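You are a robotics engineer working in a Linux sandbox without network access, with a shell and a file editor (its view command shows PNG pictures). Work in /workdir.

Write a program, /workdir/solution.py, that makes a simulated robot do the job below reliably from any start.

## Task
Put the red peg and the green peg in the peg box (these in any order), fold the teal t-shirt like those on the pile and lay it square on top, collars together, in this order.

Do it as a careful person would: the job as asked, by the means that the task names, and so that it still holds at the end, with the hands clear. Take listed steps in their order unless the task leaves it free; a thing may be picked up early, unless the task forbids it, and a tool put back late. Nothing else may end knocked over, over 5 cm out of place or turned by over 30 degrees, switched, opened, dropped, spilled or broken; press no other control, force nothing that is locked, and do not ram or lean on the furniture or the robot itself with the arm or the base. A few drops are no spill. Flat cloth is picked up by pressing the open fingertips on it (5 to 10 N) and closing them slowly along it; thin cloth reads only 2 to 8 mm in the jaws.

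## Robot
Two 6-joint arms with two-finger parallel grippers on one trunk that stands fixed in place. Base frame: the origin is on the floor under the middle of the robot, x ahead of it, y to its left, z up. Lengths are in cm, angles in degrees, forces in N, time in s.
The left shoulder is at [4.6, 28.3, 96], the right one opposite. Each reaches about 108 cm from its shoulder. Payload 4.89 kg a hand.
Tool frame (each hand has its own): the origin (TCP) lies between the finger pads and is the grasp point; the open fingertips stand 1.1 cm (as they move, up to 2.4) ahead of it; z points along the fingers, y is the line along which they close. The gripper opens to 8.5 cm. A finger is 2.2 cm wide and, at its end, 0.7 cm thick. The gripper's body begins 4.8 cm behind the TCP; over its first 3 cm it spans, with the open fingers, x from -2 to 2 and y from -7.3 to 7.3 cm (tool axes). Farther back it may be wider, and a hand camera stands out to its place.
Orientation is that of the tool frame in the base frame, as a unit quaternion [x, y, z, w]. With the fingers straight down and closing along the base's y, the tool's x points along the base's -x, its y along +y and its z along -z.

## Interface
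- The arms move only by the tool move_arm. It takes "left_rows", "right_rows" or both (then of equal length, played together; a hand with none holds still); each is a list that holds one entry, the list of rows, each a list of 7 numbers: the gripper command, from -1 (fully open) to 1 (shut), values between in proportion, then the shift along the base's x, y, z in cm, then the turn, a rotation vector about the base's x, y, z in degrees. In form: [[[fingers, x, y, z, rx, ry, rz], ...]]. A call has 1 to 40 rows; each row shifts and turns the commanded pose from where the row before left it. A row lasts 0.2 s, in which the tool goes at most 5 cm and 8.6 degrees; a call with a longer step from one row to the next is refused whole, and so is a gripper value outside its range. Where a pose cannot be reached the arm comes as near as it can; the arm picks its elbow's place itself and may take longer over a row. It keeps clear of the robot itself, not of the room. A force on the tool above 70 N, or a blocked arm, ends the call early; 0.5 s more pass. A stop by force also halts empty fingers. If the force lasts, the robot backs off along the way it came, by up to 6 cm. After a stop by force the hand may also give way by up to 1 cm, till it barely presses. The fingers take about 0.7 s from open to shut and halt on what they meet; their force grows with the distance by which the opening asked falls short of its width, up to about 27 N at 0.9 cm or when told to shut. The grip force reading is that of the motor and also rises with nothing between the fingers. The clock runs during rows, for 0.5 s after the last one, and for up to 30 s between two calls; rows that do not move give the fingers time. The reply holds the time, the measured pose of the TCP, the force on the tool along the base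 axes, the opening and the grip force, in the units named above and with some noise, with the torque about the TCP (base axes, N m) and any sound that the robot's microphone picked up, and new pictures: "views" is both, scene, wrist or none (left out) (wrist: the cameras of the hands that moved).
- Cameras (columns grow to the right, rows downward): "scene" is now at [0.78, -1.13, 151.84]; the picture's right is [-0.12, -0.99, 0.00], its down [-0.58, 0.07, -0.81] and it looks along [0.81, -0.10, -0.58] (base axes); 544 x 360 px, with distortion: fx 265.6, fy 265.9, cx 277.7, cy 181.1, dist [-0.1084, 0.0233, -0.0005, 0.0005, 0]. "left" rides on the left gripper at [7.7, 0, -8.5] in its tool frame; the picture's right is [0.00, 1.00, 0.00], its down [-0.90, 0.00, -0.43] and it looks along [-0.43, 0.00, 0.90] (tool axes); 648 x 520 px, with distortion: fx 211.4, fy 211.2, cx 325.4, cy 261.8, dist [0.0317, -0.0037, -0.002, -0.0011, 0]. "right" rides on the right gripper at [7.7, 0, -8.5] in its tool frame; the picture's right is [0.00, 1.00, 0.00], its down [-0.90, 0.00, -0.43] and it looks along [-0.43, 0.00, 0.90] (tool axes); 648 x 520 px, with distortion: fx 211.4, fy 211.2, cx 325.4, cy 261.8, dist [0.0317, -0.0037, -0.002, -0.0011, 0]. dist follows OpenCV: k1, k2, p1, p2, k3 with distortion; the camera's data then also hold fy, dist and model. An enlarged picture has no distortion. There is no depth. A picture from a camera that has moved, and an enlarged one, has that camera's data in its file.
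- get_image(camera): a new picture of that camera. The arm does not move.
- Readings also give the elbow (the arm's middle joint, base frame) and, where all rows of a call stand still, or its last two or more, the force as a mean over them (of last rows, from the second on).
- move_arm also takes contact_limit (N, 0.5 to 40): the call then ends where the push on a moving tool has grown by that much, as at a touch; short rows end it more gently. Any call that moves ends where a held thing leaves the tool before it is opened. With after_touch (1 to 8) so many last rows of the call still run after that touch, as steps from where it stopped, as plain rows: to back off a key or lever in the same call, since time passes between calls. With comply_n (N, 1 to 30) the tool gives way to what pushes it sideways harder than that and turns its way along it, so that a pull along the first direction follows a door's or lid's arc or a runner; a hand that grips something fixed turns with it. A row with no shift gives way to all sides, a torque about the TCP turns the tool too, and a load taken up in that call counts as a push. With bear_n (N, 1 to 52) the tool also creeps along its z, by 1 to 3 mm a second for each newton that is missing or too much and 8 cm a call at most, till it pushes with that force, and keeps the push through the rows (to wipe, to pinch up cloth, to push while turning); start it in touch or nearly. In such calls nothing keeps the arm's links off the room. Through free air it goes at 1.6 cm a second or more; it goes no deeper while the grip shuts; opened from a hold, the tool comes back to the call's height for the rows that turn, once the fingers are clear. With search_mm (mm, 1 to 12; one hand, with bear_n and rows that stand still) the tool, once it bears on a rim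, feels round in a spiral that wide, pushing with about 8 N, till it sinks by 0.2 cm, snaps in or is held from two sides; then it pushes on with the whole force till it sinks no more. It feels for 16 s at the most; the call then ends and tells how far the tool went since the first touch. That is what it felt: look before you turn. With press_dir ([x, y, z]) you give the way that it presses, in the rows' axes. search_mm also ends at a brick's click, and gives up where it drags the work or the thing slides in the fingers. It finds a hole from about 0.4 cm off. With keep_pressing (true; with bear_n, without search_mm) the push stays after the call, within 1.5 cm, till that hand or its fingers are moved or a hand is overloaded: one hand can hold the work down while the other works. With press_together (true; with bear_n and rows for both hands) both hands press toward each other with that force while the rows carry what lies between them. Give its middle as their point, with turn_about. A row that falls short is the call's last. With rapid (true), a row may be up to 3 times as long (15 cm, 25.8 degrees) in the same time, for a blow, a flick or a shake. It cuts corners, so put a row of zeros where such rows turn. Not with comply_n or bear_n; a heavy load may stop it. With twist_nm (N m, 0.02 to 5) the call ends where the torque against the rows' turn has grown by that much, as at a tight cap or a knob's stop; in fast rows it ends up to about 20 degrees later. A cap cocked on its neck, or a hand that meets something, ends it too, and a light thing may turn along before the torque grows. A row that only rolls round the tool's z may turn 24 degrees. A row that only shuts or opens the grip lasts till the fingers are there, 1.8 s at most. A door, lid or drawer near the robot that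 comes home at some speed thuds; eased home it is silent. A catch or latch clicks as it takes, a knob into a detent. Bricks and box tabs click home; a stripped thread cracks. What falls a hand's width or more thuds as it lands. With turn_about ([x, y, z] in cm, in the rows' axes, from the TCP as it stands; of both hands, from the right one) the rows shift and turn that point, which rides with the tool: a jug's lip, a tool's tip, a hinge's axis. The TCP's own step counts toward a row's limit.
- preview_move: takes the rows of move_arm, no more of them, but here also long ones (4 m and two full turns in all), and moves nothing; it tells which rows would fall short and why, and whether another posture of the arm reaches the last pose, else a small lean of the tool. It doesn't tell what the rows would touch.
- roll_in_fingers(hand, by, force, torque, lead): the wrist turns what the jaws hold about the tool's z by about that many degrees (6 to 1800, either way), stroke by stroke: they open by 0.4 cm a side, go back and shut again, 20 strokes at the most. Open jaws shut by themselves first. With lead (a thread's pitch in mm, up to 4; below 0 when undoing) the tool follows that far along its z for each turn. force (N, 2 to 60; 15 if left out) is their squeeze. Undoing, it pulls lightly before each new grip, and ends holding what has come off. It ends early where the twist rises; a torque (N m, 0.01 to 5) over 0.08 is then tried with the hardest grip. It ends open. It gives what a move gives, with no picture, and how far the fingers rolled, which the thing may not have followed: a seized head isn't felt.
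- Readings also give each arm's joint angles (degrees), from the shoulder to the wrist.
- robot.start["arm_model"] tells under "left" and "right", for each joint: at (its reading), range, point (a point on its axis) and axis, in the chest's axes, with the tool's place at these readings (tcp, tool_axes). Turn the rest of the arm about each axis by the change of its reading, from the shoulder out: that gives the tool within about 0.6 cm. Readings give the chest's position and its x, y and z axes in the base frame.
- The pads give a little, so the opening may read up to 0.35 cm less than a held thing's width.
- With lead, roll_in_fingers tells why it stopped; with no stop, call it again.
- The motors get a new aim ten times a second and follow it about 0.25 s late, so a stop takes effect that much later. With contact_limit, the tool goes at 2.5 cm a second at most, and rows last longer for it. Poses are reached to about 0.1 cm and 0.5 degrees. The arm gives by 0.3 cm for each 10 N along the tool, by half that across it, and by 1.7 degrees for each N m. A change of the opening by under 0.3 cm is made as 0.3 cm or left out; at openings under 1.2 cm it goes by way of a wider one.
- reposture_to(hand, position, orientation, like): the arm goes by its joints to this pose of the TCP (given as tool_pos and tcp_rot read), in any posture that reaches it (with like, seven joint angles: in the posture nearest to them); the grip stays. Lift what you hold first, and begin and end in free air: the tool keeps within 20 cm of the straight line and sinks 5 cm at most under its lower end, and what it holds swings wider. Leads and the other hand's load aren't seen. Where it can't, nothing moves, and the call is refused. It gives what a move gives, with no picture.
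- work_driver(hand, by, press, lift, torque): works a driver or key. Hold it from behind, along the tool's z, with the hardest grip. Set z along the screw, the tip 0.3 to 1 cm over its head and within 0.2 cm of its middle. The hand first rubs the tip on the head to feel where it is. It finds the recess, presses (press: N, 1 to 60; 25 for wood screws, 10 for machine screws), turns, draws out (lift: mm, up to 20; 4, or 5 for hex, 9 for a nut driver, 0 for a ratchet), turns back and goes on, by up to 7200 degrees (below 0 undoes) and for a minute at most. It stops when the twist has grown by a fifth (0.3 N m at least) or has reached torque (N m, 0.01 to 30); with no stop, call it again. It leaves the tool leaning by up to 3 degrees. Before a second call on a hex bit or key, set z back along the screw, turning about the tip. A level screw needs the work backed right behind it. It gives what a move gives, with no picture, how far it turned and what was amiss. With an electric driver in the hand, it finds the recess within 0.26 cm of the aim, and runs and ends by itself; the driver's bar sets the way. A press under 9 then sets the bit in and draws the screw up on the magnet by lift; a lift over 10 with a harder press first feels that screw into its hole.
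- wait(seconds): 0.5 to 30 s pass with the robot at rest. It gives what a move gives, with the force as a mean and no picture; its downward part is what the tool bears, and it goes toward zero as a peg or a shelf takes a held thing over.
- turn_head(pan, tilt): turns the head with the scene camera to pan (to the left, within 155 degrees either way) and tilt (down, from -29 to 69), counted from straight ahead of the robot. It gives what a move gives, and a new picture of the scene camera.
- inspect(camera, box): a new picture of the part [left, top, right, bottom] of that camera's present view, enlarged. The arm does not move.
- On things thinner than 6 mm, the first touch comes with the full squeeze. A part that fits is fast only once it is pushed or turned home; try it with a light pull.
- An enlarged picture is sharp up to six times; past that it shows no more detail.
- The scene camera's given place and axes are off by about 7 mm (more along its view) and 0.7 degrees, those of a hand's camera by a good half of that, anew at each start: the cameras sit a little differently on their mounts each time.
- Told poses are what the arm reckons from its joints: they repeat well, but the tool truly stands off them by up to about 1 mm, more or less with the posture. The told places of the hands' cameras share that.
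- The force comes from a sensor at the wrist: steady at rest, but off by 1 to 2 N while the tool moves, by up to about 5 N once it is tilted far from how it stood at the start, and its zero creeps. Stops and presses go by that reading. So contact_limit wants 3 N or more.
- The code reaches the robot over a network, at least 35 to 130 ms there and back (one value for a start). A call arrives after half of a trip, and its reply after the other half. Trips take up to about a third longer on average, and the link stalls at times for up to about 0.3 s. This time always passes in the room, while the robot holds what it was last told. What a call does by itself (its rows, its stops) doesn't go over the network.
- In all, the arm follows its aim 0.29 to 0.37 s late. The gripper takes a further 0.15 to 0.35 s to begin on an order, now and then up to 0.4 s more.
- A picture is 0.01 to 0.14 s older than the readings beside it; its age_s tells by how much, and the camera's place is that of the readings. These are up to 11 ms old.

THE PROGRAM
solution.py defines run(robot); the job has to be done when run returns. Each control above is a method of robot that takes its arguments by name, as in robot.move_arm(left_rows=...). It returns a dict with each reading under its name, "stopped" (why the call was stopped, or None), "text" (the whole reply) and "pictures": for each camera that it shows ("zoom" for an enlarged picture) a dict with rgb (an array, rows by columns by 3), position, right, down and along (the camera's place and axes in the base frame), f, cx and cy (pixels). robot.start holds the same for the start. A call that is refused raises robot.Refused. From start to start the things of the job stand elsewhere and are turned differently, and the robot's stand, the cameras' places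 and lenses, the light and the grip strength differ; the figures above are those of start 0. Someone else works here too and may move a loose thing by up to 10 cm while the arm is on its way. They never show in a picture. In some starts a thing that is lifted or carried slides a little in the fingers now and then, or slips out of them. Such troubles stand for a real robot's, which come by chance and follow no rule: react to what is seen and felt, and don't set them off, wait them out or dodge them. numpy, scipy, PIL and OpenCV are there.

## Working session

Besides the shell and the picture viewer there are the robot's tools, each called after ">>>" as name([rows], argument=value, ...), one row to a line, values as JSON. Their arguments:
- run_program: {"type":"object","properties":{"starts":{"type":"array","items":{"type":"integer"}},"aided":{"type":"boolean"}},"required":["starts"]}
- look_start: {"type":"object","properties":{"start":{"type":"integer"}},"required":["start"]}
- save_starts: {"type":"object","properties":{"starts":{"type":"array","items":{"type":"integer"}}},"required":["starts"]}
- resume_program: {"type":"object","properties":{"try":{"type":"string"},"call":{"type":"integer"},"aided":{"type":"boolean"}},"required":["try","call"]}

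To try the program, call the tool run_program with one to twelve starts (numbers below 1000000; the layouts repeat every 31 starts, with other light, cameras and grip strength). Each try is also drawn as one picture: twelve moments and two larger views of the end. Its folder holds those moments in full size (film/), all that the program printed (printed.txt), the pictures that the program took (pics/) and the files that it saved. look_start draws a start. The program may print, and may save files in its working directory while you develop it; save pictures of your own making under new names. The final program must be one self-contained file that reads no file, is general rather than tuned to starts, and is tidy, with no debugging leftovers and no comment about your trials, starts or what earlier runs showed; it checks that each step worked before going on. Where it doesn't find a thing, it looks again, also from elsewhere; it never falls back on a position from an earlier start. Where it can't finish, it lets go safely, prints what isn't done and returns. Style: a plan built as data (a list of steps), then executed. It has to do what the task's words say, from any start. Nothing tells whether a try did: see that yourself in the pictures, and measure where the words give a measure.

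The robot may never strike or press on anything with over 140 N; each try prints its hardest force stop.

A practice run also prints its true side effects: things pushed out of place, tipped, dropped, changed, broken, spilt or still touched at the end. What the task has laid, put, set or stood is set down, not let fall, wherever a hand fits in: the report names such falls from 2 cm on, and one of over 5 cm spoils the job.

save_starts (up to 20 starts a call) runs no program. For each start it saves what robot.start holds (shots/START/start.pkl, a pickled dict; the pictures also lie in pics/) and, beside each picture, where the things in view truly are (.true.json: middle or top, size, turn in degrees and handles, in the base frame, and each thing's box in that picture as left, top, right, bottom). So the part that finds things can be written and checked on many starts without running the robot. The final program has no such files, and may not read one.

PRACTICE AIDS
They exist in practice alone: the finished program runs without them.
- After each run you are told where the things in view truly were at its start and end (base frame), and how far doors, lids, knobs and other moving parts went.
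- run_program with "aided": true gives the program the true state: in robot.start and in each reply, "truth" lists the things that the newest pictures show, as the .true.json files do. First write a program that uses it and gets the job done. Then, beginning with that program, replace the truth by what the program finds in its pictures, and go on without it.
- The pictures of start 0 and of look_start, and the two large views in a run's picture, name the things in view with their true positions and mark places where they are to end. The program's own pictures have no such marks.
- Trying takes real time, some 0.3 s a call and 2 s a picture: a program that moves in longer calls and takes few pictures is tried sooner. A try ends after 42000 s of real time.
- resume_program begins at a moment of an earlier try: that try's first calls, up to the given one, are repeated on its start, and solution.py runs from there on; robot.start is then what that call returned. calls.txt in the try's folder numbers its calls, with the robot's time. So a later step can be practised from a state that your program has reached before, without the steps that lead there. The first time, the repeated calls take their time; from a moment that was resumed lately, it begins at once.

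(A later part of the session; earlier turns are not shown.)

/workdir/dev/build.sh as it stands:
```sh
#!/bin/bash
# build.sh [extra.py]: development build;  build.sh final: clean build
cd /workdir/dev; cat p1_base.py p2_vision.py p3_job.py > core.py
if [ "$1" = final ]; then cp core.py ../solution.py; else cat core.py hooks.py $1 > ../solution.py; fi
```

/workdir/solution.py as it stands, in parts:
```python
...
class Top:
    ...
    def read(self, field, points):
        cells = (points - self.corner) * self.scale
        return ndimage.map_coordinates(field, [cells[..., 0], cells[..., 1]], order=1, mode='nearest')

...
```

```bash
cd /workdir/dev; sed -n 441,880p p3_job.py
```

```text
    def restore_pile(self):
        """Push the pile back by its sides, with the fingers spread so that it keeps its direction."""
        home = self.pile_home
        if home is None:
            return
        for attempt in range(8):
            pile = self.pile = self.track_pile(self.pile)
            if gap(pile.origin, home.origin) < 1.2 + 0.3 * attempt and abs(wrap(home.az - pile.az)) < 5 + attempt:
                return
            ways = pushes(pile, home)
            if not ways:
                raise Trouble('the pile is out of reach')
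            push = min(ways, key=lambda way: way.cost + 3 * min(then.cost for then in [way] + pushes(way.end, home)))
            hand, (tip, rot) = push.hand, push.path[0]
            self.travel(self.alone(hand, (tip + 3 * UP, rot, 7.5)), clear=15)
            self.pile = push.end
            self.arms.move({hand: push.path[0]}, *[{hand: pose, 'step': 1.5} for pose in push.path[1:3]], pause(),
                           {hand: push.path[3]})
        raise Trouble('the pile is not back in its place')

    # ------------------------------------------------------------ handling cloth

    def press(self, spots, opening, clear=10.0):
        """Press the open fingertips on the cloth at {hand: (point, rot)}."""
        arms = self.arms
        low = {hand: (point + (0.05 + corner_drop(rot)) * UP, rot, opening) for hand, (point, rot) in spots.items()}
        goals = {hand: (tip + 2.2 * UP, rot, opening) for hand, (tip, rot, _) in low.items()}
        self.travel(self.alone(*next(iter(goals.items()))) if len(goals) == 1 else goals, clear)
        free = {hand: arms.bearing(hand) for hand in spots}
        arms.move(dict(low, rows=2), pause(2))
        for _ in range(2):
            lacking = {hand: CLOTH_PRESS + free[hand] - arms.bearing(hand) for hand in spots}
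            if max(map(abs, lacking.values())) < 2:
                break
            arms.move({hand: (arms.tip(hand) - np.clip(lack / ARM_STIFFNESS, -0.5, 0.3) * UP,)
                       for hand, lack in lacking.items()}, pause())

    def pinch(self, spots, opening=3.2, clear=10.0):
        """Close the pressed fingertips along the cloth and lift a little.  If a hand has nothing, all let go."""
        arms = self.arms
        self.press(spots, opening, clear)
        tips = {hand: arms.tip(hand) for hand in spots}
        arms.move(jaws(0, spots, 4), pause(), {hand: (tip + 1.5 * UP,) for hand, tip in tips.items()}, pause())
        if not all(arms.holds(hand) for hand in spots):
            arms.move({hand: (tip + 0.5 * UP,) for hand, tip in tips.items()}, jaws(opening + 1.5, spots, 2), pause())
            raise Miss('a hand caught no cloth')

    def check_hold(self, hands=HANDS):
        if not all(self.arms.holds(hand) for hand in hands):
            raise Trouble('a hand has no cloth')

    def let_go(self):
        """Set down on the table whatever the hands hold, and open them."""
        arms = self.arms
        holding = [hand for hand in HANDS if arms.holds(hand)]
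        try:
            if holding and self.lane:
                middle = self.lane.local(np.mean([arms.tip(hand) for hand in holding], 0))
                spots = {hand: self.lane.local(arms.tip(hand)) - middle for hand in holding}
                height = max(arms.tip(hand)[2] for hand in holding) - self.z
                ahead, left = max(middle[0], 24 if height > 12 else 6), np.clip(middle[1], -12, 12)
                for up in (max(height, 8), 3):
                    arms.move({hand: (self.lane.at(ahead + a, left + 0.7 * b, up), tool(self.lane.az - 60 * SIDE[hand]))
                               for hand, (a, b) in spots.items()}, feel=None if up > 3 else 8)
        except Trouble:
            pass
        shut = [hand for hand in HANDS if arms.width(hand) < 2.8]
        if shut:
            arms.move(jaws(5.5, shut, 2), pause(2))

    def corner(self, hand, top, blob, direction):
        """The corner of the shirt that lies farthest in a direction, within a hand's reach, and where it points."""
        points = top.grid[blob]
        points = points[self.table.local(points)[:, 0] > 1]
        points = points[np.linalg.norm(points - arm_base(hand)[:2], axis=1) < 103]
        if not len(points):
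            raise Trouble('the shirt is out of reach')
        extent = points @ direction[:2]
        corner = points[extent > extent.max() - 0.5].mean(0)
        return corner, azimuth(corner - points[np.linalg.norm(points - corner, axis=1) < 6].mean(0))

    def take_corner(self, hand, top, blob, direction, bite):
        corner, out = self.corner(hand, top, blob, direction)
        spot = self.above(corner, 0) - (bite - 1.6) * heading(out)
        rot = upright(hand, [spot], out + 90)
        self.pinch({hand: (spot, stretched(hand, spot, tool(natural_yaw(hand, spot, out + 90))) if rot is None else rot)},
                   clear=11)

    def over_the_edge(self, width, left=0.0):
        """Keys that hang the held shirt before the table and draw it up over the edge, which smooths it."""
        lane = self.lane.moved(0, left)
        return [pair(lane, ahead, up, width) for ahead, up in ((-6, 30), (-4, 16), (6, 9), (24, 8))]

    def trail(self, hand):
        """Hang the shirt from a hand and trail it over the table; the other hand takes its lowest corner."""
        arms, lane, side = self.arms, self.lane, SIDE[hand]
        rot = tool(lane.az - 60 * side)
        arms.move({hand: (self.above(arms.tip(hand), max(arms.tip(hand)[2] - self.z, 18)),)},
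                  {hand: (lane.at(15, -6 * side, 62), rot), 'step': 6}, pause(3),
                  {hand: (lane.at(15, -8 * side, 56),)}, {hand: (lane.at(15, 22 * side, 35), rot), 'step': 3.5}, pause())
        self.check_hold([hand])
        end = lane.at(14, -7 * side)
        top = Top(self.view(end - 2 * side * lane.y, 22, 0, 0, OTHER[hand], lane.az), end, self.z + 0.5, 30)
        blob = max(top.blobs(top.cleaned(top.teal, 0.4), 30, 1e4), key=np.sum, default=None)
        if blob is None:
            raise Trouble('cannot see the trailing corner')
        self.take_corner(OTHER[hand], top, blob, -side * lane.y, 2.3)

    def take_loose_end(self):
        """Get a corner of the shirt into the left hand, at once or as the right hand trails it."""
        lane, (hand, bearing) = self.lane, self.loose_end
        direction = heading(lane.az + bearing)
        left = lane.local(self.places['shirt'] + 4 * direction)[1]
        self.take_corner(hand, *self.look_at_lane(10, 36, left), direction, 2.8 + self.deeper)
        self.loose_end = ('right', -135)
        if hand == 'right':
            self.trail('right')
            self.arms.move({'left': (lane.at(14, 8, 20),), 'right': (lane.at(15, -18, 28),)},
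                           {'left': (lane.at(15, 8, 42),), 'right': (lane.at(15, -14, 22),)}, jaws(7, ['right'], 2), pause(3))
            self.travel({'right': self.parked('right')})

    def lay_stretched(self):
        """Stretch the shirt between the hands and draw it onto the table; the left hand keeps its hold."""
        arms, lane, span = self.arms, self.lane, SLEEVE_SPAN
        arms.move({'right': (lane.at(14, -10, 20),), 'left': (lane.at(14, 24, 42),)},
                  pair(lane, 10, 42, span - 8), pair(lane, 2, 37, span), pause())
        self.check_hold()
        arms.move(*self.over_the_edge(span, -1), {'left': (lane.at(39, 23, 1.5),), 'right': (lane.at(39, 23 - span, 9),)},
                  {'right': (lane.at(39, -20, 2),)})
        self.check_hold()
        arms.move(jaws(4.5, ['right'], 2), pause())

    def see_hem(self):
        """The view of the lane, and the hem's frame if it lies free and flat on the robot's side."""
        top, blob = self.look_at_lane(9, 40)
        guesses = [Frame(point, az) for point in top.contour(blob)[::4] for az in self.lane.az + np.arange(144, 217, 6)]
        hem, misfit = top.fit(blob, [hem_line(BODY_HALF_WIDTH, 14, 0)], guesses, self.z)
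        return top, blob, hem if misfit < 0.45 and abs(wrap(hem.az - self.lane.az - 180)) < 28 else None

    def spread(self):
        """Lay the shirt face up between its sleeves.  Held by a sleeve and the hem, it shows the other sleeve."""
        if self.pile_fetched:
            self.clear_pile()
        self.take_loose_end()
        self.trail('left')
        for exchanged in (False, True):
            self.lay_stretched()
            top, blob, hem = self.see_hem()
            near_right = heading(self.lane.az - 135)
            corner = self.corner('right', top, blob, near_right)[0]
            if hem or exchanged or abs(gap(corner, self.arms.tip('left')) - SLEEVE_SPAN - 1) > 5:
                break
            self.take_corner('right', top, blob, near_right, 2.3)
        self.arms.move(jaws(5.5, ['left'], 2), pause(2))
        if hem is None:
            self.loose_end = ('left', 135)
            raise Trouble('the shirt does not lie flat')
        chest = np.linalg.norm(top.grid - hem.at(-PRINT_FROM_HEM)[:2], axis=-1) < 9
        if top.area(blob & top.red & chest) < 1.5:
            self.loose_end = ('right', 135)
            raise Trouble('the shirt lies face down')

    def turn_over(self):
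        """Take the shirt by its hem and draw it onto the table again, face down, as far as the hands can work."""
        arms, lane, (bite, opening, inset) = self.arms, self.lane, EDGE_PINCH
        hem, width = self.see_hem()[2], 2 * (BODY_HALF_WIDTH - inset)
        if hem is None:
            raise Trouble('the hem does not lie free')
        self.pinch(pair(hem.moved(0, 0, 180), bite + self.deeper - opening / 2, 0, width), opening)
        width += 0.5
        far = min(SHIRT_LENGTH - 1, reach(lane, width / 2, 40), reach(lane, 3, 39) + SHIRT_LENGTH - CORNER_HOLD - 1)
        tilt = least_tilt(lambda t: listed(pair(lane, far, 2.5, width, t)), most=38)
        tilt = 38 if tilt is None else tilt
        arms.move({hand: (self.above(arms.tip(hand), 8),) for hand in HANDS}, pair(lane, 14, 30, width),
                  pair(lane, 12, 50, width), dict(pair(lane, -6, 50, width), step=3), pause(2))
        self.check_hold()
        arms.move(*self.over_the_edge(width), dict(pair(lane, far - 6, 4, width, tilt), step=4),
                  dict(pair(lane, far, 2.2, width, tilt), step=2))
        self.check_hold()
        arms.move(opened(pair(lane, far - 1, 4.4, width, tilt), 7.5), pause(2), dict(pair(lane, far - 1, 12, width, tilt), step=3))
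        self.loose_end = ('right', -45)
        self.shirt = lane.moved(far + 1.5 - SHIRT_LENGTH)
        if self.fit_shirt(lambda length: [hem_line(BODY_HALF_WIDTH, 22)]) > 0.6:
            raise Trouble('the shirt does not lie flat')
        self.sleeves = {side: self.edge_at(side, SLEEVE_HOLD) for side in (1, -1)}

    # ------------------------------------------------------------ folding

    def fit_shirt(self, lines=None):
        """See the face-down shirt and note its outline.  Fits lines(its length) to it; gives their misfit."""
        top, blob = self.look_at_lane(9, 40)
        misfit = 0.0
        if lines:
            length = np.clip(np.ptp(self.shirt.local(top.grid[blob])[:, 0]) - 0.5, SHIRT_LENGTH - 3.5, SHIRT_LENGTH)
            guesses = [self.shirt.moved(ahead, left, angle) for ahead in (-2, 0, 2) for left in (-2, 0, 2) for angle in (-4, 0, 4)]
            self.shirt, misfit = top.fit(blob, lines(length), guesses, self.z)
        self.outline = self.shirt.local(top.grid[blob])
        t, s = np.moveaxis(self.shirt.local(top.grid), -1, 0)
        body = (t > 5) & (t < SHIRT_LENGTH - 5) & (np.abs(s) < 7) & top.seen & (self.lane.local(top.grid)[..., 0] > 1)
        if top.area(body & ~blob) > 30 or abs(wrap(self.shirt.az - self.lane.az)) > 12:
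            raise Trouble('the shirt does not lie flat')
        return misfit

    def fit_strip(self, sides):
        """Fit the collar, the narrowed hem and that much of the sides."""
        half = self.fold_width / 2 - 0.6
        return self.fit_shirt(lambda length: [collar_line(half - 0.5), hem_line(half, sides, length)])

    def edge_at(self, side, t):
        across = side * self.outline[np.abs(self.outline[:, 0] - t) < 1.1, 1]
        return np.percentile(across, 99) if len(across) else 0.0

    def fold_in(self, side, t, slack=0.0):
        """Pinch the shirt's edge at t and lay it over the line of the side fold; slack is cloth gathered in a pleat."""
        shirt, edge, (bite, opening, _) = self.shirt, self.edge_at(side, t), EDGE_PINCH
        line, inward = min(self.fold_width / 2 - FOLD_MARGIN, edge - 3.7), -side * shirt.y
        for along in np.arange(t, t - 8, -0.5):
            spot = shirt.at(along, side * (edge - bite + opening / 2))
            end = shirt.at(along - slack / 2, side * (2 * line - edge - slack + bite), 2)
            ways = [(hand, upright(hand, [spot], shirt.az, most=36)) for hand in sorted(HANDS, key=lambda h: gap(spot, arm_base(h)))]
            ways = [(hand, rot, stretched(hand, end + 2 * inward - 0.5 * UP, rot)) for hand, rot in ways if rot is not None]
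            ways = [way for way in ways if slant(way[2]) < 42.5]
            if ways:
                break
        else:
            raise Trouble("the shirt's side is out of reach")
        hand, rot, laying = ways[0]
        try:
            self.pinch({hand: (spot, rot)}, opening)
        except Miss:
            return
        hinge, out = level((spot + end) / 2, self.z), level((spot - end) / 2, 0)
        radius = np.linalg.norm(out)
        arc = [hinge + a * out + (b * radius + 1) * UP for a, b in ((0.9, 0.55), (0.1, 0.85), (-0.6, 0.55))]
        end = self.above(end, 1.2 + corner_drop(laying))
        self.arms.move(*[{hand: (tip, rot), 'step': 4} for tip in arc], {hand: (end, laying), 'step': 3},
                       {hand: (end + 0.5 * inward, laying, 4.2), 'rows': 2}, pause(2), {hand: (end + 2 * inward, laying)})

    def fold_hem_corners(self):
        for attempt in range(4):
            wide = [side for side in (1, -1) if self.edge_at(side, CORNER_HOLD + 1) > self.fold_width / 2 + 2.2]
            if not wide:
                return
            if attempt < 3:
                for side in wide:
                    self.fold_in(side, CORNER_HOLD)
                self.fit_shirt()
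        raise Trouble('a corner of the hem is not turned in')

    def slide_on(self):
        """Press on the shirt with both hands and slide it on, till its collar lies on the table."""
        for attempt in range(3):
            shirt = self.shirt
            distance = 1.0 - self.lane.local(shirt.origin)[0]
            if distance < 1.3 + attempt:
                return
            for t in np.arange(CORNER_HOLD - 3, 20, -1):
                rots = {hand: upright(hand, [shirt.at(t + distance, 7 * SIDE[hand])], shirt.az) for hand in HANDS}
                if all(rot is not None for rot in rots.values()):
                    break
            else:
                raise Trouble('the shirt is out of reach')
            self.press({hand: (shirt.at(t, 7 * SIDE[hand]), rot) for hand, rot in rots.items()}, 3.2)
            self.arms.move(dict({hand: (self.arms.tip(hand) + distance * shirt.x,) for hand in HANDS}, step=1.5), pause())
            self.shirt = shirt.moved(distance)
            self.fit_strip(3)
        raise Trouble('the shirt does not slide')

    def fold_sleeves(self):
        for side in (1, -1):
            self.fold_in(side, SLEEVE_HOLD, np.clip(self.sleeves[side] - self.edge_at(side, SLEEVE_HOLD), 0, 3.5))
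        for attempt in range(5):
            misfit = self.fit_strip(42)
            edge, side, t = max((self.edge_at(side, t), side, t) for side in (1, -1) for t in np.arange(4.0, CORNER_HOLD - 6))
            if edge < self.fold_width / 2 + 1.6 + 0.2 * attempt or attempt == 4:
                break
            self.fold_in(side, t)
        if misfit > 0.9:
            raise Trouble('the sides are not folded straight')

    def lying_cloth(self, hand, frame):
        """The cloth that lies about a frame, as points in it, seen by a hand that holds the rest of it up."""
        top = Top(self.picture(hand), frame.origin, frame.origin[2] + 0.6, 24)
        return frame.local(top.grid[top.cleaned(top.teal, 0.5)])

    def release(self, end, key):
        """Open the hands over the cloth's held end, so that it falls forward, and stroke it flat."""
        self.check_hold()
        self.arms.move(opened(key(end, 2.5, 2.4), 7.0), pause(2))
        self.arms.move(dict(key(end, 6.5, 2.0), step=1.5))

    def lay_collar(self, end, free, key):
        """Carry the held collar end over onto the hem, till the hands are at this frame, and let go."""
        arc = [dict(key(end, (a - 1) * free, b * free + 1.5), step=step)
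               for a, b, step in ((0.05, 0.85, 4.9), (0.6, 0.62, 4.9), (0.9, 0.22, 4.9), (1.0, 0.05, 2))]
        self.arms.move(*arc, pause())
        self.release(end, key)

    def fold_half(self):
        """Draw the strip nearer by its collar end, and turn that end over onto the hem."""
        half = self.fold_width / 2 - 0.6
        self.fit_strip(42)
        strip, (bite, opening, inset) = self.shirt, COLLAR_PINCH
        left, right = (np.clip(self.edge_at(side, 5), half - 2, half + 1) for side in (1, -1))
        width = left + right - 2 * inset
        depth = collar_depth(width / 2) + bite + self.deeper
        self.pinch(pair(strip.moved(0, (left - right) / 2), depth - opening / 2, 0, width, 0, 14), opening)

        def key(frame, ahead, up):
            return pair(frame, ahead, up, width + 0.6, 0, 14)

        edge = strip.moved(-self.lane.local(strip.origin)[0])
        self.arms.move(dict(key(edge, 6, 8), step=3), dict(key(edge, -1, 15), step=3), dict(key(edge, -5, 18), step=2), pause())
        self.check_hold()
        hem = edge.moved(SHIRT_LENGTH - 19.5)
        points = self.lying_cloth('left', hem)
        ends = [points[np.abs(points[:, 1] - left) < 0.6, 0].max(initial=-6) for left in range(-6, 7, 2)]
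        hem = hem.moved(np.clip(np.median(ends), -6, 6))
        self.lay_collar(hem.moved(COLLAR_LEAD - depth), self.fold_length - depth - 0.5, key)
        self.packet = Rect(hem.at(-self.fold_length / 2), hem.az, self.fold_length, self.fold_width)
        self.measure_packet()

    def measure_packet(self):
        """See the folded shirt where it was laid, and check its size and its corners."""
        like = Rect(self.packet.origin, self.packet.az, self.fold_length, self.fold_width)
        height = like.origin[2] - self.z
        top = Top(self.view(like.origin, height + 26, -2, az=like.az), like.origin, like.origin[2] + 1.3, 30)
        blob = see_shirt(top, folded=True)
        packet, excess = (None, None) if blob is None else see_packet(top, blob, like)
        if packet is None:
            raise Trouble('cannot see the folded shirt')
        self.packet, self.outline = packet, packet.local(top.grid[blob])
        self.places['shirt'] = level(packet.origin, self.z)
        if height > 0:
            line = self.pile.local(top.contour(blob)[::6])
            clockwise = np.sum(line[:-1, 0] * line[1:, 1] - line[:-1, 1] * line[1:, 0]) < 0
            self.rider = list(line if clockwise else line[::-1])
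        if max(abs(packet.length - like.length), abs(packet.width - like.width)) > 2.4 or excess > 2.0:
            raise Trouble('the fold is not square')

    def layer_left(self, grip, back, width):
        """Whether cloth still lies beyond one of the hands, which have gone that far back from their grip."""
        for hand in HANDS:
            ahead, left = self.lying_cloth(hand, grip.moved(-back, SIDE[hand] * width / 2)).T
            if ((ahead > 2.8) & (np.abs(left) < 6)).sum() > 64:
                return True
        return False

    def stack(self):
        """Take the folded shirt by its collar end, through all layers, and lay it on the pile."""
        self.measure_packet()
        arms, packet, (bite, opening, inset) = self.arms, self.packet, PACKET_PINCH
        left, right = (self.edge_at(side, packet.length / 2 - bite) for side in (1, -1))
        middle, width = np.clip((left - right) / 2, -1.5, 1.5), np.clip(left + right - 2 * inset, 13, 15)
        far = np.mean([self.outline[np.abs(self.outline[:, 1] - middle - side * width / 2) < 0.6, 0].max(initial=0)
                       for side in (1, -1)])
        bite, opening = bite + self.deeper, opening + self.deeper
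        hang = packet.length / 2 + far - bite

        def key(frame, ahead, up, apart=0.6, dip=0.0):
            poses = {}
            for hand in HANDS:
                lean = least_tilt(lambda lean: [(hand, *pair(frame, 3, 2, width, -dip, lean)[hand])], 14) or 34
                poses[hand] = pair(frame, ahead, up, width + apart, -dip, lean)[hand]
            return poses

        grip = packet.moved(far - bite, middle)
        self.pinch(key(grip, opening / 2, 0, 0, PACKET_DIP), opening, self.pile_height + 6)
        arms.move(dict(key(grip, -3, 7.5), step=2.5), pause(2))
        self.check_hold()
        if self.layer_left(grip, 3, width):
            arms.move(dict(key(grip, 0.7, 2.2), step=2), pause())
            self.release(grip.moved(0.7), key)
            raise Miss('the hands missed a layer')
        top = self.pile.moved(far - bite + 1.2, middle)
        top.origin[2] += self.pile_height
        drape = [(-hang - 3, hang - 3, 3), (-hang + 2, hang - 4, 3), (-0.5 * hang, 0.62 * hang, 3), (-4, 5, 3), (0, 2.2, 1.5)]
        arms.move(dict(key(grip, -9, hang - 2), step=4), key(grip, -13, top.origin[2] - grip.origin[2] + hang + 4),
                  dict(key(top, -hang - 3, hang + 4), step=4), pause(2))
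        self.check_hold()
        arms.move(*[dict(key(top, ahead, up), step=step) for ahead, up, step in drape], pause())
        self.release(top, key)
        self.packet = packet.placed(top.at(bite - far - 0.7, -middle), top.az)
        self.check_stack()

    def check_stack(self):
        pile = self.pile
        self.measure_packet()
        wanted = Rect(pile.at(0.5), pile.az, self.fold_length, self.fold_width)
        if np.abs(pile.local(self.packet.corners()) - pile.local(wanted.corners())).max() > 2.2:
            raise Miss('the shirt is not square on the pile')


Step = namedtuple('Step', 'name action arguments tries again_from tidying', defaults=((), 2, None, False))

PLAN = [
    Step('look over the table', Job.survey),
    Step('put the red peg in the box', Job.stow_peg, ('red',)),
    Step('put the green peg in the box', Job.stow_peg, ('green',)),
    Step('make room for folding', Job.make_room),
    Step('spread the shirt', Job.spread, tries=10),
    Step('turn it face down', Job.turn_over, tries=6, again_from=Job.spread),
    Step('turn the corners of its hem in', Job.fold_hem_corners, tries=3, again_from=Job.spread),
    Step('slide it fully onto the table', Job.slide_on, tries=3, again_from=Job.spread),
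    Step('turn its sleeves in', Job.fold_sleeves, tries=3, again_from=Job.spread),
    Step('fold it in half', Job.fold_half, tries=5, again_from=Job.spread),
    Step('bring the pile within reach', Job.fetch_pile),
    Step('lay the shirt on the pile', Job.stack, tries=8, again_from=Job.spread),
    Step('push the pile back', Job.restore_pile, tidying=True),
    Step('put the box back', Job.restore_box, tidying=True),
    Step('take the hands clear', Job.park, tidying=True),
]


def run(robot):
    job, failures, undone, index = Job(robot), Counter(), [], 0
    while index < len(PLAN):
        step = PLAN[index]
        index += 1
        if undone and not step.tidying:
            undone.append(step.name)
            continue
        try:
            step.action(job, *step.arguments)
            job.misses = 0
        except (Trouble, robot.Refused) as trouble:
            print(f'{step.name}: {trouble}')
            failures[step.name] += 1
            try:
                job.let_go()
            except (Trouble, robot.Refused):
                pass
            job.misses = job.misses + 1 if isinstance(trouble, Miss) and job.misses < 3 else 0
            if failures[step.name] >= step.tries:
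                undone.append(step.name)
            elif job.misses or not step.again_from:
                index -= 1
            else:
                index = [other.action for other in PLAN].index(step.again_from)
    print('Not done: ' + '; '.join(undone) if undone else 'Done.')
```

```bash
cd /workdir/dev; cat k.py v1.py > x.py; ./build.sh x.py; python3 -c "import ast;ast.parse(open('/workdir/solution.py').read())"; tail -5 ../solution.py
```

```text
        if count['again'] > 2 or count['spread'] > 4: raise SystemError('enough')
        spread(self)
        if count['after']: raise SystemError('spread again worked')
    new_stack.__name__ = 'stack'; new_spread.__name__ = 'spread'
    Job.stack, Job.layer_left, Job.spread = new_stack, new_left, new_spread
```

>>> run_program(starts=[0,2,5,9,13,16], aided=true)

```text
start 0: the program ran to its end; ended at 705 s after 368 calls; force stops 0; side effects: eid tee is still touched; picture: runs/016_start0/film.png
truly, at the start (base frame, cm): red peg middle [80.5, 1.0, 74.8], turned -10.0 degrees; eid pegs top [92.2, 24.4, 74.4], turned -69.0 degrees; green peg middle [86.1, -34.1, 74.8], turned -9.0 degrees; teal t-shirt middle [91.5, -13.8, 76.6], its own corners (two of the hem, then the upper outer ends) [[86.0, -16.1, 74.6], [88.5, -11.5, 74.2], [92.4, -17.2, 74.1], [91.3, 0.8, 74.7]], the middle of its top edge [95.4, -10.0, 74.2], 20% lying open
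truly, at the end (base frame, cm): red peg middle [91.3, 38.9, 75.2], turned 22.0 degrees; eid pegs top [92.2, 37.2, 74.4], turned -68.0 degrees; green peg middle [93.1, 35.4, 75.2], turned -158.0 degrees; teal t-shirt middle [99.9, -0.2, 75.0], its own corners (two of the hem, then the upper outer ends) [[105.1, 29.5, 76.3], [97.4, 0.2, 74.8], [107.0, -23.1, 74.1], [78.3, 5.9, 74.7]], the middle of its top edge [94.0, -16.8, 74.2], 51% lying open; peg box middle [92.2, 37.2, 75.7], turned -68.0 degrees
lay the shirt on the pile: an arm fell short of its aim
turn it face down: a hand caught no cloth
lay the shirt on the pile: an arm fell short of its aim
spread the shirt: a hand caught no cloth
spread the shirt: the shirt does not lie flat
CRASH SystemError('enough')

start 2: the program ran to its end; ended at 557 s after 302 calls; force stops 0; side effects: eid pile was pushed out of place; eid tee is still touched; picture: runs/016_start2/film.png
truly, at the start (base frame, cm): red peg middle [73.5, 55.1, 74.8], turned 8.0 degrees; eid pegs top [88.4, 53.6, 74.4], turned -105.0 degrees; green peg middle [80.1, 4.3, 74.8], turned -38.0 degrees; teal t-shirt middle [81.5, 26.2, 76.6], its own corners (two of the hem, then the upper outer ends) [[76.0, 23.9, 74.6], [78.6, 28.5, 74.2], [82.4, 22.8, 74.1], [81.4, 40.8, 74.7]], the middle of its top edge [85.5, 30.0, 74.2], 20% lying open
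truly, at the end (base frame, cm): red peg middle [88.4, 55.5, 75.2], turned -14.0 degrees; eid pegs top [88.4, 53.6, 74.4], turned -105.0 degrees; green peg middle [87.6, 51.6, 75.2], turned -14.0 degrees; teal t-shirt middle [90.2, 9.1, 74.9], its own corners (two of the hem, then the upper outer ends) [[96.6, 36.8, 76.2], [75.4, 18.4, 75.8], [92.1, -11.9, 74.3], [73.1, 12.5, 75.1]], the middle of its top edge [88.3, -9.0, 74.6], 49% lying open; peg box middle [88.4, 53.6, 75.7], turned -105.0 degrees
lay the shirt on the pile: the hands missed a layer
lay the shirt on the pile: the hands missed a layer
lay the shirt on the pile: forced restart
spread the shirt: stopped in row 7 (right hand): the held thing left the tool; the commanded pose is now the measured one
spread the shirt: the shirt does not lie flat
CRASH SystemError('enough')

start 5: the program ran to its end; ended at 534 s after 297 calls; force stops 1, the hardest at 70 N; side effects: none; picture: runs/016_start5/film.png
truly, at the start (base frame, cm): red peg middle [84.4, 8.5, 74.8], turned 2.0 degrees; eid pegs top [82.0, 28.3, 74.4], turned -119.0 degrees; green peg middle [83.5, -24.6, 74.8], turned -19.0 degrees; teal t-shirt middle [86.5, -8.8, 76.6], its own corners (two of the hem, then the upper outer ends) [[81.0, -11.1, 74.6], [83.5, -6.5, 74.2], [87.4, -12.2, 74.1], [86.3, 5.8, 74.7]], the middle of its top edge [90.4, -5.0, 74.2], 20% lying open; peg box middle [82.0, 28.3, 75.7], turned -119.0 degrees; folded t-shirt middle [94.3, -47.8, 79.2], turned -67.0 degrees; folded t-shirt middle [95.3, -47.7, 77.1], turned -66.0 degrees
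truly, at the end (base frame, cm): red peg middle [82.8, 35.3, 75.2], turned -28.0 degrees; eid pegs top [82.3, 33.4, 74.4], turned -119.0 degrees; green peg middle [81.4, 31.5, 75.2], turned 152.0 degrees; teal t-shirt middle [97.9, 0.2, 75.5], its own corners (two of the hem, then the upper outer ends) [[93.6, -18.7, 74.2], [97.0, -22.0, 74.2], [83.1, 5.4, 74.9], [94.9, 8.9, 74.1]], the middle of its top edge [102.5, 24.0, 74.5], 34% lying open; peg box middle [82.3, 33.4, 75.7], turned -119.0 degrees
bring the pile within reach: stopped in row 7 (right hand): the force on the tool passed its limit at 70 N (the readings are from after the stop); the commanded pose is now the measured one
lay the shirt on the pile: the hands missed a layer
lay the shirt on the pile: the hands missed a layer
lay the shirt on the pile: the hands missed a layer
lay the shirt on the pile: an arm fell short of its aim
spread the shirt: a hand caught no cloth
spread the shirt: the shirt does not lie flat
spread the shirt: the shirt does not lie flat
CRASH SystemError('enough')

start 9: the program ran to its end; ended at 188 s after 114 calls; force stops 0; side effects: eid tee on the floor; eid pile was pushed out of place; picture: runs/016_start9/film.png
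truly, at the start (base frame, cm): red peg middle [76.0, 34.3, 74.8], turned 20.0 degrees; eid pegs top [87.2, 51.2, 74.4], turned -85.0 degrees; green peg middle [78.8, -6.4, 74.8], turned -3.0 degrees; teal t-shirt middle [91.5, 16.2, 76.6], its own corners (two of the hem, then the upper outer ends) [[86.0, 13.9, 74.6], [88.5, 18.5, 74.2], [92.4, 12.8, 74.1], [91.4, 30.8, 74.7]], the middle of its top edge [95.5, 20.0, 74.2], 20% lying open
truly, at the end (base frame, cm): red peg middle [86.8, 53.2, 75.2], turned 5.0 degrees; eid pegs top [87.2, 51.2, 74.4], turned -85.0 degrees; green peg middle [87.1, 49.1, 75.2], turned 5.0 degrees; teal t-shirt middle [65.2, -6.0, 1.8], its own corners (two of the hem, then the upper outer ends) [[54.5, -2.4, 0.2], [59.2, -13.8, 2.6], [67.5, -28.3, 0.1], [67.1, 18.2, 1.2]], the middle of its top edge [69.6, -5.3, 0.2], 29% lying open
turn it face down: cannot see the shirt
spread the shirt: cannot see the shirt
spread the shirt: cannot see the shirt
spread the shirt: cannot see the shirt
CRASH SystemError('enough')

start 13: the program ran to its end; ended at 799 s after 413 calls; force stops 1, the hardest at 70 N; side effects: eid tee is still touched; picture: runs/016_start13/film.png
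truly, at the start (base frame, cm): red peg middle [72.7, -11.0, 74.8], turned 23.0 degrees; eid pegs top [87.4, -2.4, 74.4], turned -117.0 degrees; green peg middle [83.8, -52.6, 74.8], turned 2.0 degrees; teal t-shirt middle [86.5, -28.8, 76.6], its own corners (two of the hem, then the upper outer ends) [[81.0, -31.1, 74.6], [83.5, -26.4, 74.2], [87.4, -32.2, 74.1], [86.3, -14.2, 74.7]], the middle of its top edge [90.4, -25.0, 74.2], 20% lying open; peg box middle [87.4, -2.4, 75.7], turned -117.0 degrees
truly, at the end (base frame, cm): red peg middle [85.6, 26.4, 75.2], turned 64.0 degrees; eid pegs top [87.5, 25.8, 74.4], turned -117.0 degrees; green peg middle [89.2, 24.6, 75.2], turned 64.0 degrees; teal t-shirt middle [85.8, -19.6, 76.8], its own corners (two of the hem, then the upper outer ends) [[90.7, -17.3, 74.1], [95.6, -21.4, 76.9], [88.6, -13.7, 76.5], [82.2, -23.3, 74.2]], the middle of its top edge [81.1, -23.6, 77.0], 16% lying open; peg box middle [87.5, 25.8, 75.7], turned -117.0 degrees
bring the pile within reach: stopped in row 29 (right hand): the force on the tool passed its limit at 70 N (the readings are from after the stop); the commanded pose is now the measured one
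lay the shirt on the pile: a hand caught no cloth
lay the shirt on the pile: the hands missed a layer
lay the shirt on the pile: the hands missed a layer
lay the shirt on the pile: an arm fell short of its aim
spread the shirt: the shirt does not lie flat
lay the shirt on the pile: forced restart
spread the shirt: a hand caught no cloth
CRASH SystemError('enough')

start 16: the program ran to its end; ended at 328 s after 182 calls; force stops 0; side effects: eid pile was pushed out of place; eid tee is still touched; picture: runs/016_start16/film.png
truly, at the start (base frame, cm): red peg middle [79.5, 39.9, 74.8], turned 28.0 degrees; eid pegs top [88.3, 54.6, 74.4], turned -89.0 degrees; green peg middle [66.0, 2.2, 74.8], turned 15.0 degrees; teal t-shirt middle [81.5, 16.2, 76.6], its own corners (two of the hem, then the upper outer ends) [[76.0, 13.9, 74.6], [78.5, 18.5, 74.2], [82.4, 12.8, 74.1], [81.4, 30.8, 74.7]], the middle of its top edge [85.5, 20.0, 74.2], 20% lying open; peg box middle [88.3, 54.6, 75.7], turned -89.0 degrees; folded t-shirt middle [79.5, -23.5, 79.2], turned -80.0 degrees; folded t-shirt middle [80.7, -23.0, 77.1], turned -79.0 degrees; folded t-shirt middle [80.1, -22.6, 75.0], turned -81.0 degrees
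truly, at the end (base frame, cm): red peg middle [87.9, 56.4, 75.2], turned -1.0 degrees; eid pegs top [88.3, 54.6, 74.4], turned -89.0 degrees; green peg middle [87.8, 52.4, 75.2], turned 2.0 degrees; teal t-shirt middle [91.1, 7.7, 75.0], its own corners (two of the hem, then the upper outer ends) [[98.3, -18.9, 74.2], [72.2, -5.3, 74.5], [81.6, 33.2, 74.4], [90.9, -4.6, 74.1]], the middle of its top edge [94.3, 23.2, 74.2], 52% lying open; peg box middle [88.3, 54.6, 75.7], turned -89.0 degrees
turn it face down: the shirt does not lie flat
spread the shirt: the shirt does not lie flat
spread the shirt: the shirt does not lie flat
spread the shirt: the shirt does not lie flat
CRASH SystemError('enough')
```

```bash
cd /workdir/runs; for s in 0 2 5 9 13 16; do echo "=== $s"; grep -E "mount|STEP|PRINT|VARIANT|layer_left|packet \(|widths|lane " 016_start$s/log.txt | cut -c1-190; done
```

```text
=== 0
STEP look over the table call 0
   mount [-0.6,-0.5,1.2]
   mount [0.1,-0.4,0.3]
STEP put the red peg in the box call 9
STEP put the green peg in the box call 27
STEP make room for folding call 58
   lane F([68.1,4.0],0) 36.20 (24.26,21.55)
STEP spread the shirt call 71
STEP turn it face down call 93
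STEP turn the corners of its hem in call 106
STEP slide it fully onto the table call 121
   widths [(5, 13.7, 14.0), (12, 19.8, 21.0), (19, 16.3, 20.9), (25, 12.6, 12.7), (32, 10.9, 10.9), (44, 8.5, 10.3)]
STEP turn its sleeves in call 128
   widths [(5, 10.2, 9.0), (12, 10.0, 9.7), (19, 9.8, 10.2), (25, 10.2, 10.5), (32, 10.2, 10.3), (44, 9.4, 9.4)]
STEP fold it in half call 140
   widths [(5, 10.2, 9.1), (12, 10.0, 9.8), (19, 9.8, 10.2), (25, 10.1, 10.4), (32, 10.1, 10.2), (44, 9.4, 9.3)]
   packet (R([89.0,4.4],1,23.5x21.9),0.97)
STEP bring the pile within reach call 155
STEP lay the shirt on the pile call 169
   VARIANT 3.8 5.2 0
   packet (R([89.0,4.3],1,23.5x21.9),1.08)
   layer_left True
PRINT lay the shirt on the pile: an arm fell short of its aim
STEP spread the shirt call 183
STEP turn it face down call 226
PRINT turn it face down: a hand caught no cloth
STEP turn it face down call 234
STEP turn the corners of its hem in call 247
STEP slide it fully onto the table call 263
   widths [(5, 14.4, 13.7), (12, 20.7, 20.2), (19, 17.1, 21.2), (25, 13.4, 11.9), (32, 11.8, 10.4), (44, 9.8, 9.7)]
STEP turn its sleeves in call 269
   widths [(5, 9.8, 9.4), (12, 9.7, 9.8), (19, 10.2, 10.5), (25, 10.5, 11.0), (32, 10.8, 10.7), (44, 9.6, 9.7)]
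STEP fold it in half call 282
   widths [(5, 9.9, 9.4), (12, 9.7, 9.8), (19, 10.3, 10.5), (25, 10.5, 10.9), (32, 10.9, 10.6), (44, 9.6, 9.7)]
   packet (R([89.2,3.3],4,22.6x20.8),1.06)
STEP bring the pile within reach call 296
STEP lay the shirt on the pile call 308
   VARIANT 3.8 5.2 5
   packet (R([89.2,3.3],4,22.6x20.8),1.02)
   layer_left True
PRINT lay the shirt on the pile: an arm fell short of its aim
STEP spread the shirt call 322
PRINT spread the shirt: a hand caught no cloth
STEP spread the shirt call 337
PRINT spread the shirt: the shirt does not lie flat
STEP spread the shirt call 368
=== 2
STEP look over the table call 0
   mount [0.1,-0.0,-0.7]
   mount [-0.5,0.3,0.4]
STEP put the red peg in the box call 9
STEP put the green peg in the box call 27
STEP make room for folding call 45
   lane F([58.3,13.1],0) 41.70 (24.29,21.58)
STEP spread the shirt call 58
STEP turn it face down call 79
STEP turn the corners of its hem in call 92
STEP slide it fully onto the table call 104
   widths [(5, 13.8, 13.7), (12, 21.0, 20.2), (19, 17.7, 17.0), (25, 12.4, 11.8), (32, 10.6, 10.6), (44, 9.3, 9.9)]
STEP turn its sleeves in call 112
   widths [(5, 10.0, 10.0), (12, 10.4, 10.3), (19, 10.7, 10.8), (25, 10.9, 10.9), (32, 11.1, 10.6), (44, 9.6, 9.7)]
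STEP fold it in half call 125
   widths [(5, 9.9, 10.1), (12, 10.2, 10.2), (19, 10.6, 10.7), (25, 10.9, 10.9), (32, 11.1, 10.6), (44, 9.6, 9.7)]
   packet (R([77.3,12.6],-1,23.3x21.3),0.77)
STEP bring the pile within reach call 139
STEP lay the shirt on the pile call 156
   VARIANT 3.8 5.2 5
   packet (R([77.2,12.6],-1,23.3x21.4),0.64)
   layer_left False
PRINT lay the shirt on the pile: the hands missed a layer
STEP lay the shirt on the pile call 170
   VARIANT 3.0 4.4 0
   packet (R([79.6,12.6],-1,23.0x21.5),0.57)
   layer_left True
PRINT lay the shirt on the pile: the hands missed a layer
STEP lay the shirt on the pile call 186
   VARIANT 4.5 6.0 0
   packet (R([82.4,12.2],3,22.7x21.7),0.61)
   layer_left False
   packet (R([69.2,-12.5],-4,23.0x22.3),0.98)
PRINT lay the shirt on the pile: forced restart
STEP spread the shirt call 205
PRINT spread the shirt: stopped in row 7 (right hand): the held thing left the tool; the commanded pose is now the measured one
STEP spread the shirt call 270
PRINT spread the shirt: the shirt does not lie flat
STEP spread the shirt call 302
=== 5
STEP look over the table call 0
   mount [0.0,0.2,0.2]
   mount [-0.3,-0.0,-0.3]
STEP put the red peg in the box call 9
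STEP put the green peg in the box call 27
STEP make room for folding call 58
   lane F([63.2,0.1],-0) 42.70 (24.05,21.66)
STEP spread the shirt call 71
STEP turn it face down call 93
STEP turn the corners of its hem in call 106
STEP slide it fully onto the table call 120
   widths [(5, 14.1, 13.8), (12, 20.7, 21.1), (19, 17.1, 18.5), (25, 12.7, 12.3), (32, 11.2, 11.3), (44, 10.4, 9.7)]
STEP turn its sleeves in call 127
   widths [(5, 9.9, 9.3), (12, 9.7, 9.6), (19, 9.9, 9.9), (25, 10.3, 10.2), (32, 10.8, 10.7), (44, 10.1, 10.0)]
STEP fold it in half call 139
   widths [(5, 9.9, 9.3), (12, 9.9, 9.6), (19, 9.9, 9.9), (25, 10.5, 10.2), (32, 10.7, 10.7), (44, 10.1, 9.9)]
   packet (R([82.6,0.3],-2,23.5x22.1),0.44)
STEP bring the pile within reach call 153
PRINT bring the pile within reach: stopped in row 7 (right hand): the force on the tool passed its limit at 70 N (the readings are from after the stop); the commanded pose is now the measure
STEP bring the pile within reach call 160
STEP lay the shirt on the pile call 167
   VARIANT 3.0 4.4 0
   packet (R([82.6,0.5],-2,23.4x21.9),0.44)
   layer_left False
PRINT lay the shirt on the pile: the hands missed a layer
STEP lay the shirt on the pile call 180
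   VARIANT 4.5 6.0 0
   packet (R([84.3,0.3],-4,23.4x21.8),0.52)
   layer_left False
PRINT lay the shirt on the pile: the hands missed a layer
STEP lay the shirt on the pile call 195
   VARIANT 3.0 4.4 5
   packet (R([85.7,0.3],-5,23.1x21.7),0.60)
   layer_left True
PRINT lay the shirt on the pile: the hands missed a layer
STEP lay the shirt on the pile call 210
   VARIANT 3.8 5.2 0
   packet (R([89.1,0.5],-9,23.3x21.8),0.54)
   layer_left True
PRINT lay the shirt on the pile: an arm fell short of its aim
STEP spread the shirt call 226
PRINT spread the shirt: a hand caught no cloth
STEP spread the shirt call 243
PRINT spread the shirt: the shirt does not lie flat
STEP spread the shirt call 275
PRINT spread the shirt: the shirt does not lie flat
STEP spread the shirt call 297
=== 9
STEP look over the table call 0
   mount [0.5,0.4,-0.9]
   mount [-0.0,-0.0,-0.1]
STEP put the red peg in the box call 9
STEP put the green peg in the box call 27
STEP make room for folding call 45
   lane F([68.1,5.1],-0) 35.70 (24.13,21.46)
STEP spread the shirt call 58
STEP turn it face down call 79
PRINT turn it face down: cannot see the shirt
STEP spread the shirt call 96
PRINT spread the shirt: cannot see the shirt
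STEP spread the shirt call 102
PRINT spread the shirt: cannot see the shirt
STEP spread the shirt call 108
PRINT spread the shirt: cannot see the shirt
STEP spread the shirt call 114
=== 13
STEP look over the table call 0
   mount [-0.4,0.4,0.0]
   mount [-0.1,0.2,-0.3]
STEP put the red peg in the box call 11
STEP put the green peg in the box call 31
STEP make room for folding call 51
   lane F([63.2,-5.9],0) 40.20 (24.26,21.80)
STEP spread the shirt call 68
STEP turn it face down call 91
STEP turn the corners of its hem in call 105
STEP slide it fully onto the table call 120
   widths [(5, 14.0, 14.3), (12, 21.1, 20.4), (19, 17.4, 19.8), (25, 12.6, 12.2), (32, 10.2, 11.1), (44, 9.0, 10.3)]
STEP turn its sleeves in call 126
   widths [(5, 9.9, 9.9), (12, 10.7, 10.3), (19, 11.0, 10.5), (25, 11.1, 10.6), (32, 10.4, 10.8), (44, 9.6, 9.6)]
STEP fold it in half call 140
   widths [(5, 9.8, 9.9), (12, 10.7, 10.3), (19, 10.8, 10.5), (25, 11.1, 10.7), (32, 10.4, 10.9), (44, 9.6, 9.7)]
   packet (R([82.3,-5.4],-0,23.1x21.4),0.90)
STEP bring the pile within reach call 154
PRINT bring the pile within reach: stopped in row 29 (right hand): the force on the tool passed its limit at 70 N (the readings are from after the stop); the commanded pose is now the measur
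STEP bring the pile within reach call 161
STEP lay the shirt on the pile call 163
   VARIANT 3.0 4.4 5
   packet (R([82.4,-5.3],0,23.1x21.4),0.92)
PRINT lay the shirt on the pile: a hand caught no cloth
STEP lay the shirt on the pile call 171
   VARIANT 3.8 5.2 0
   packet (R([82.4,-5.2],-2,22.8x21.1),0.79)
   layer_left True
PRINT lay the shirt on the pile: the hands missed a layer
STEP lay the shirt on the pile call 186
   VARIANT 3.8 5.2 5
   packet (R([85.9,-5.0],-5,23.2x21.8),0.71)
   layer_left True
PRINT lay the shirt on the pile: the hands missed a layer
STEP lay the shirt on the pile call 199
   VARIANT 3.8 5.2 0
   packet (R([90.9,-4.9],-17,22.8x22.0),0.78)
PRINT lay the shirt on the pile: an arm fell short of its aim
STEP spread the shirt call 202
PRINT spread the shirt: the shirt does not lie flat
STEP spread the shirt call 245
STEP turn it face down call 280
STEP turn the corners of its hem in call 293
STEP slide it fully onto the table call 309
   widths [(5, 13.7, 13.9), (12, 21.5, 22.0), (19, 17.8, 20.7), (25, 13.1, 13.1), (32, 10.7, 11.3), (44, 9.0, 10.5)]
STEP turn its sleeves in call 315
   widths [(5, 10.3, 9.9), (12, 11.0, 10.2), (19, 11.6, 10.3), (25, 12.0, 10.4), (32, 11.2, 10.7), (44, 9.8, 9.7)]
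STEP fold it in half call 327
   widths [(5, 10.3, 9.9), (12, 10.9, 10.3), (19, 11.6, 10.4), (25, 12.0, 10.5), (32, 11.2, 10.8), (44, 9.8, 9.7)]
   packet (R([82.6,-6.2],-0,23.3x21.9),1.10)
STEP bring the pile within reach call 342
STEP lay the shirt on the pile call 349
   VARIANT 3.8 5.2 0
   packet (R([82.5,-6.2],-0,23.5x22.0),1.08)
   layer_left False
   packet (R([70.0,-32.7],2,22.9x22.5),0.71)
PRINT lay the shirt on the pile: forced restart
STEP spread the shirt call 368
PRINT spread the shirt: a hand caught no cloth
STEP spread the shirt call 413
=== 16
STEP look over the table call 0
   mount [-0.9,-0.4,0.2]
   mount [0.2,0.1,0.2]
STEP put the red peg in the box call 9
STEP put the green peg in the box call 27
STEP make room for folding call 45
   lane F([57.9,8.0],0) 44.20 (24.26,21.68)
STEP spread the shirt call 58
STEP turn it face down call 79
PRINT turn it face down: the shirt does not lie flat
STEP spread the shirt call 92
PRINT spread the shirt: the shirt does not lie flat
STEP spread the shirt call 125
PRINT spread the shirt: the shirt does not lie flat
STEP spread the shirt call 160
PRINT spread the shirt: the shirt does not lie flat
STEP spread the shirt call 182
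```

```bash
cd /workdir/dev; cat sh2.py; cat tv2.py
```

```text
import sys,glob,re,os
from cam import *
# usage: sh2.py run starts regex first last [w]   (k-th pictures whose names match)
run=sys.argv[1]; starts=sys.argv[2].split(','); rx=sys.argv[3]; ks=eval('['+sys.argv[4].replace(':','*range(',1).replace(':',',')+(')' if ':' in sys.argv[4] else '')+']') if sys.argv[4][0]==':' else eval('['+sys.argv[4]+']'); W=int(sys.argv[5]) if len(sys.argv)>5 else 300; H=int(W*.8); tiles=[]
for s in starts:
    fs=[f for f in sorted(glob.glob(f'../runs/{run}_start{s}/*.pkl')) if re.search(rx,os.path.basename(f))]
    for k in ks:
        try: im=cv2.resize(pickle.load(open(fs[k],'rb'))['rgb'],(W,H),interpolation=cv2.INTER_AREA); n=os.path.basename(fs[k])[:-4]
        except Exception: im=np.zeros((H,W,3),np.uint8); n=''
        im=im.copy(); cv2.putText(im,s+' '+n,(2,12),0,.42,(255,255,0),1); tiles.append(im)
C=int(sys.argv[6]) if len(sys.argv)>6 else len(ks); tiles+=[tiles[0]*0]*(-len(tiles)%C)
save('a',np.vstack([np.hstack(tiles[i:i+C]) for i in range(0,len(tiles),C)]))
import sys,glob,re,os
from cam import *
# usage: tv2.py run starts regex idx u0 u1 v0 v1 scale [cols] [z]  (top views in the lane's frame)
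run=sys.argv[1]; starts=sys.argv[2].split(','); rx=sys.argv[3]; ks=eval('['+sys.argv[4]+']'); u0,u1,v0,v1,S=map(float,sys.argv[5:10]); S=int(S); tiles=[]
Z=float(sys.argv[11]) if len(sys.argv)>11 else 74.6
for s in starts:
    d=f'../runs/{run}_start{s}'; m=re.search(r'lane F\(\[([-\d.]+),([-\d.]+)\]',open(d+'/log.txt').read()); x,y=round(float(m[1])),round(float(m[2])); b=(x+u0,x+u1,y+v0,y+v1)
    fs=[f for f in sorted(glob.glob(d+'/*.pkl')) if re.search(rx,os.path.basename(f))]
    for k in ks:
        try:
            im=top(pickle.load(open(fs[k],'rb')),*b,s=S,z=Z).copy(); n=os.path.basename(fs[k])[:-4]; im=np.clip(im*(150/np.percentile(im,60)*.8),0,255).astype(np.uint8)
            for u in range(int(np.ceil(u0/5)*5),int(u1),5):
                for v in range(int(np.ceil(v0/5)*5),int(v1),5): cv2.circle(im,(int((v1-v)*S),int((u1-u)*S)),1+(u==0 or v==0),(255,255,255),-1)
        except Exception as e: im=np.zeros((int((u1-u0)*S),int((v1-v0)*S),3),np.uint8); n=''
        cv2.putText(im,s+' '+n,(2,12),0,.42,(0,0,0),1); tiles.append(im)
C=int(sys.argv[10]) if len(sys.argv)>10 else len(ks); tiles+=[tiles[0]*0]*(-len(tiles)%C)
save('a',np.vstack([np.hstack(tiles[i:i+C]) for i in range(0,len(tiles),C)]))
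```

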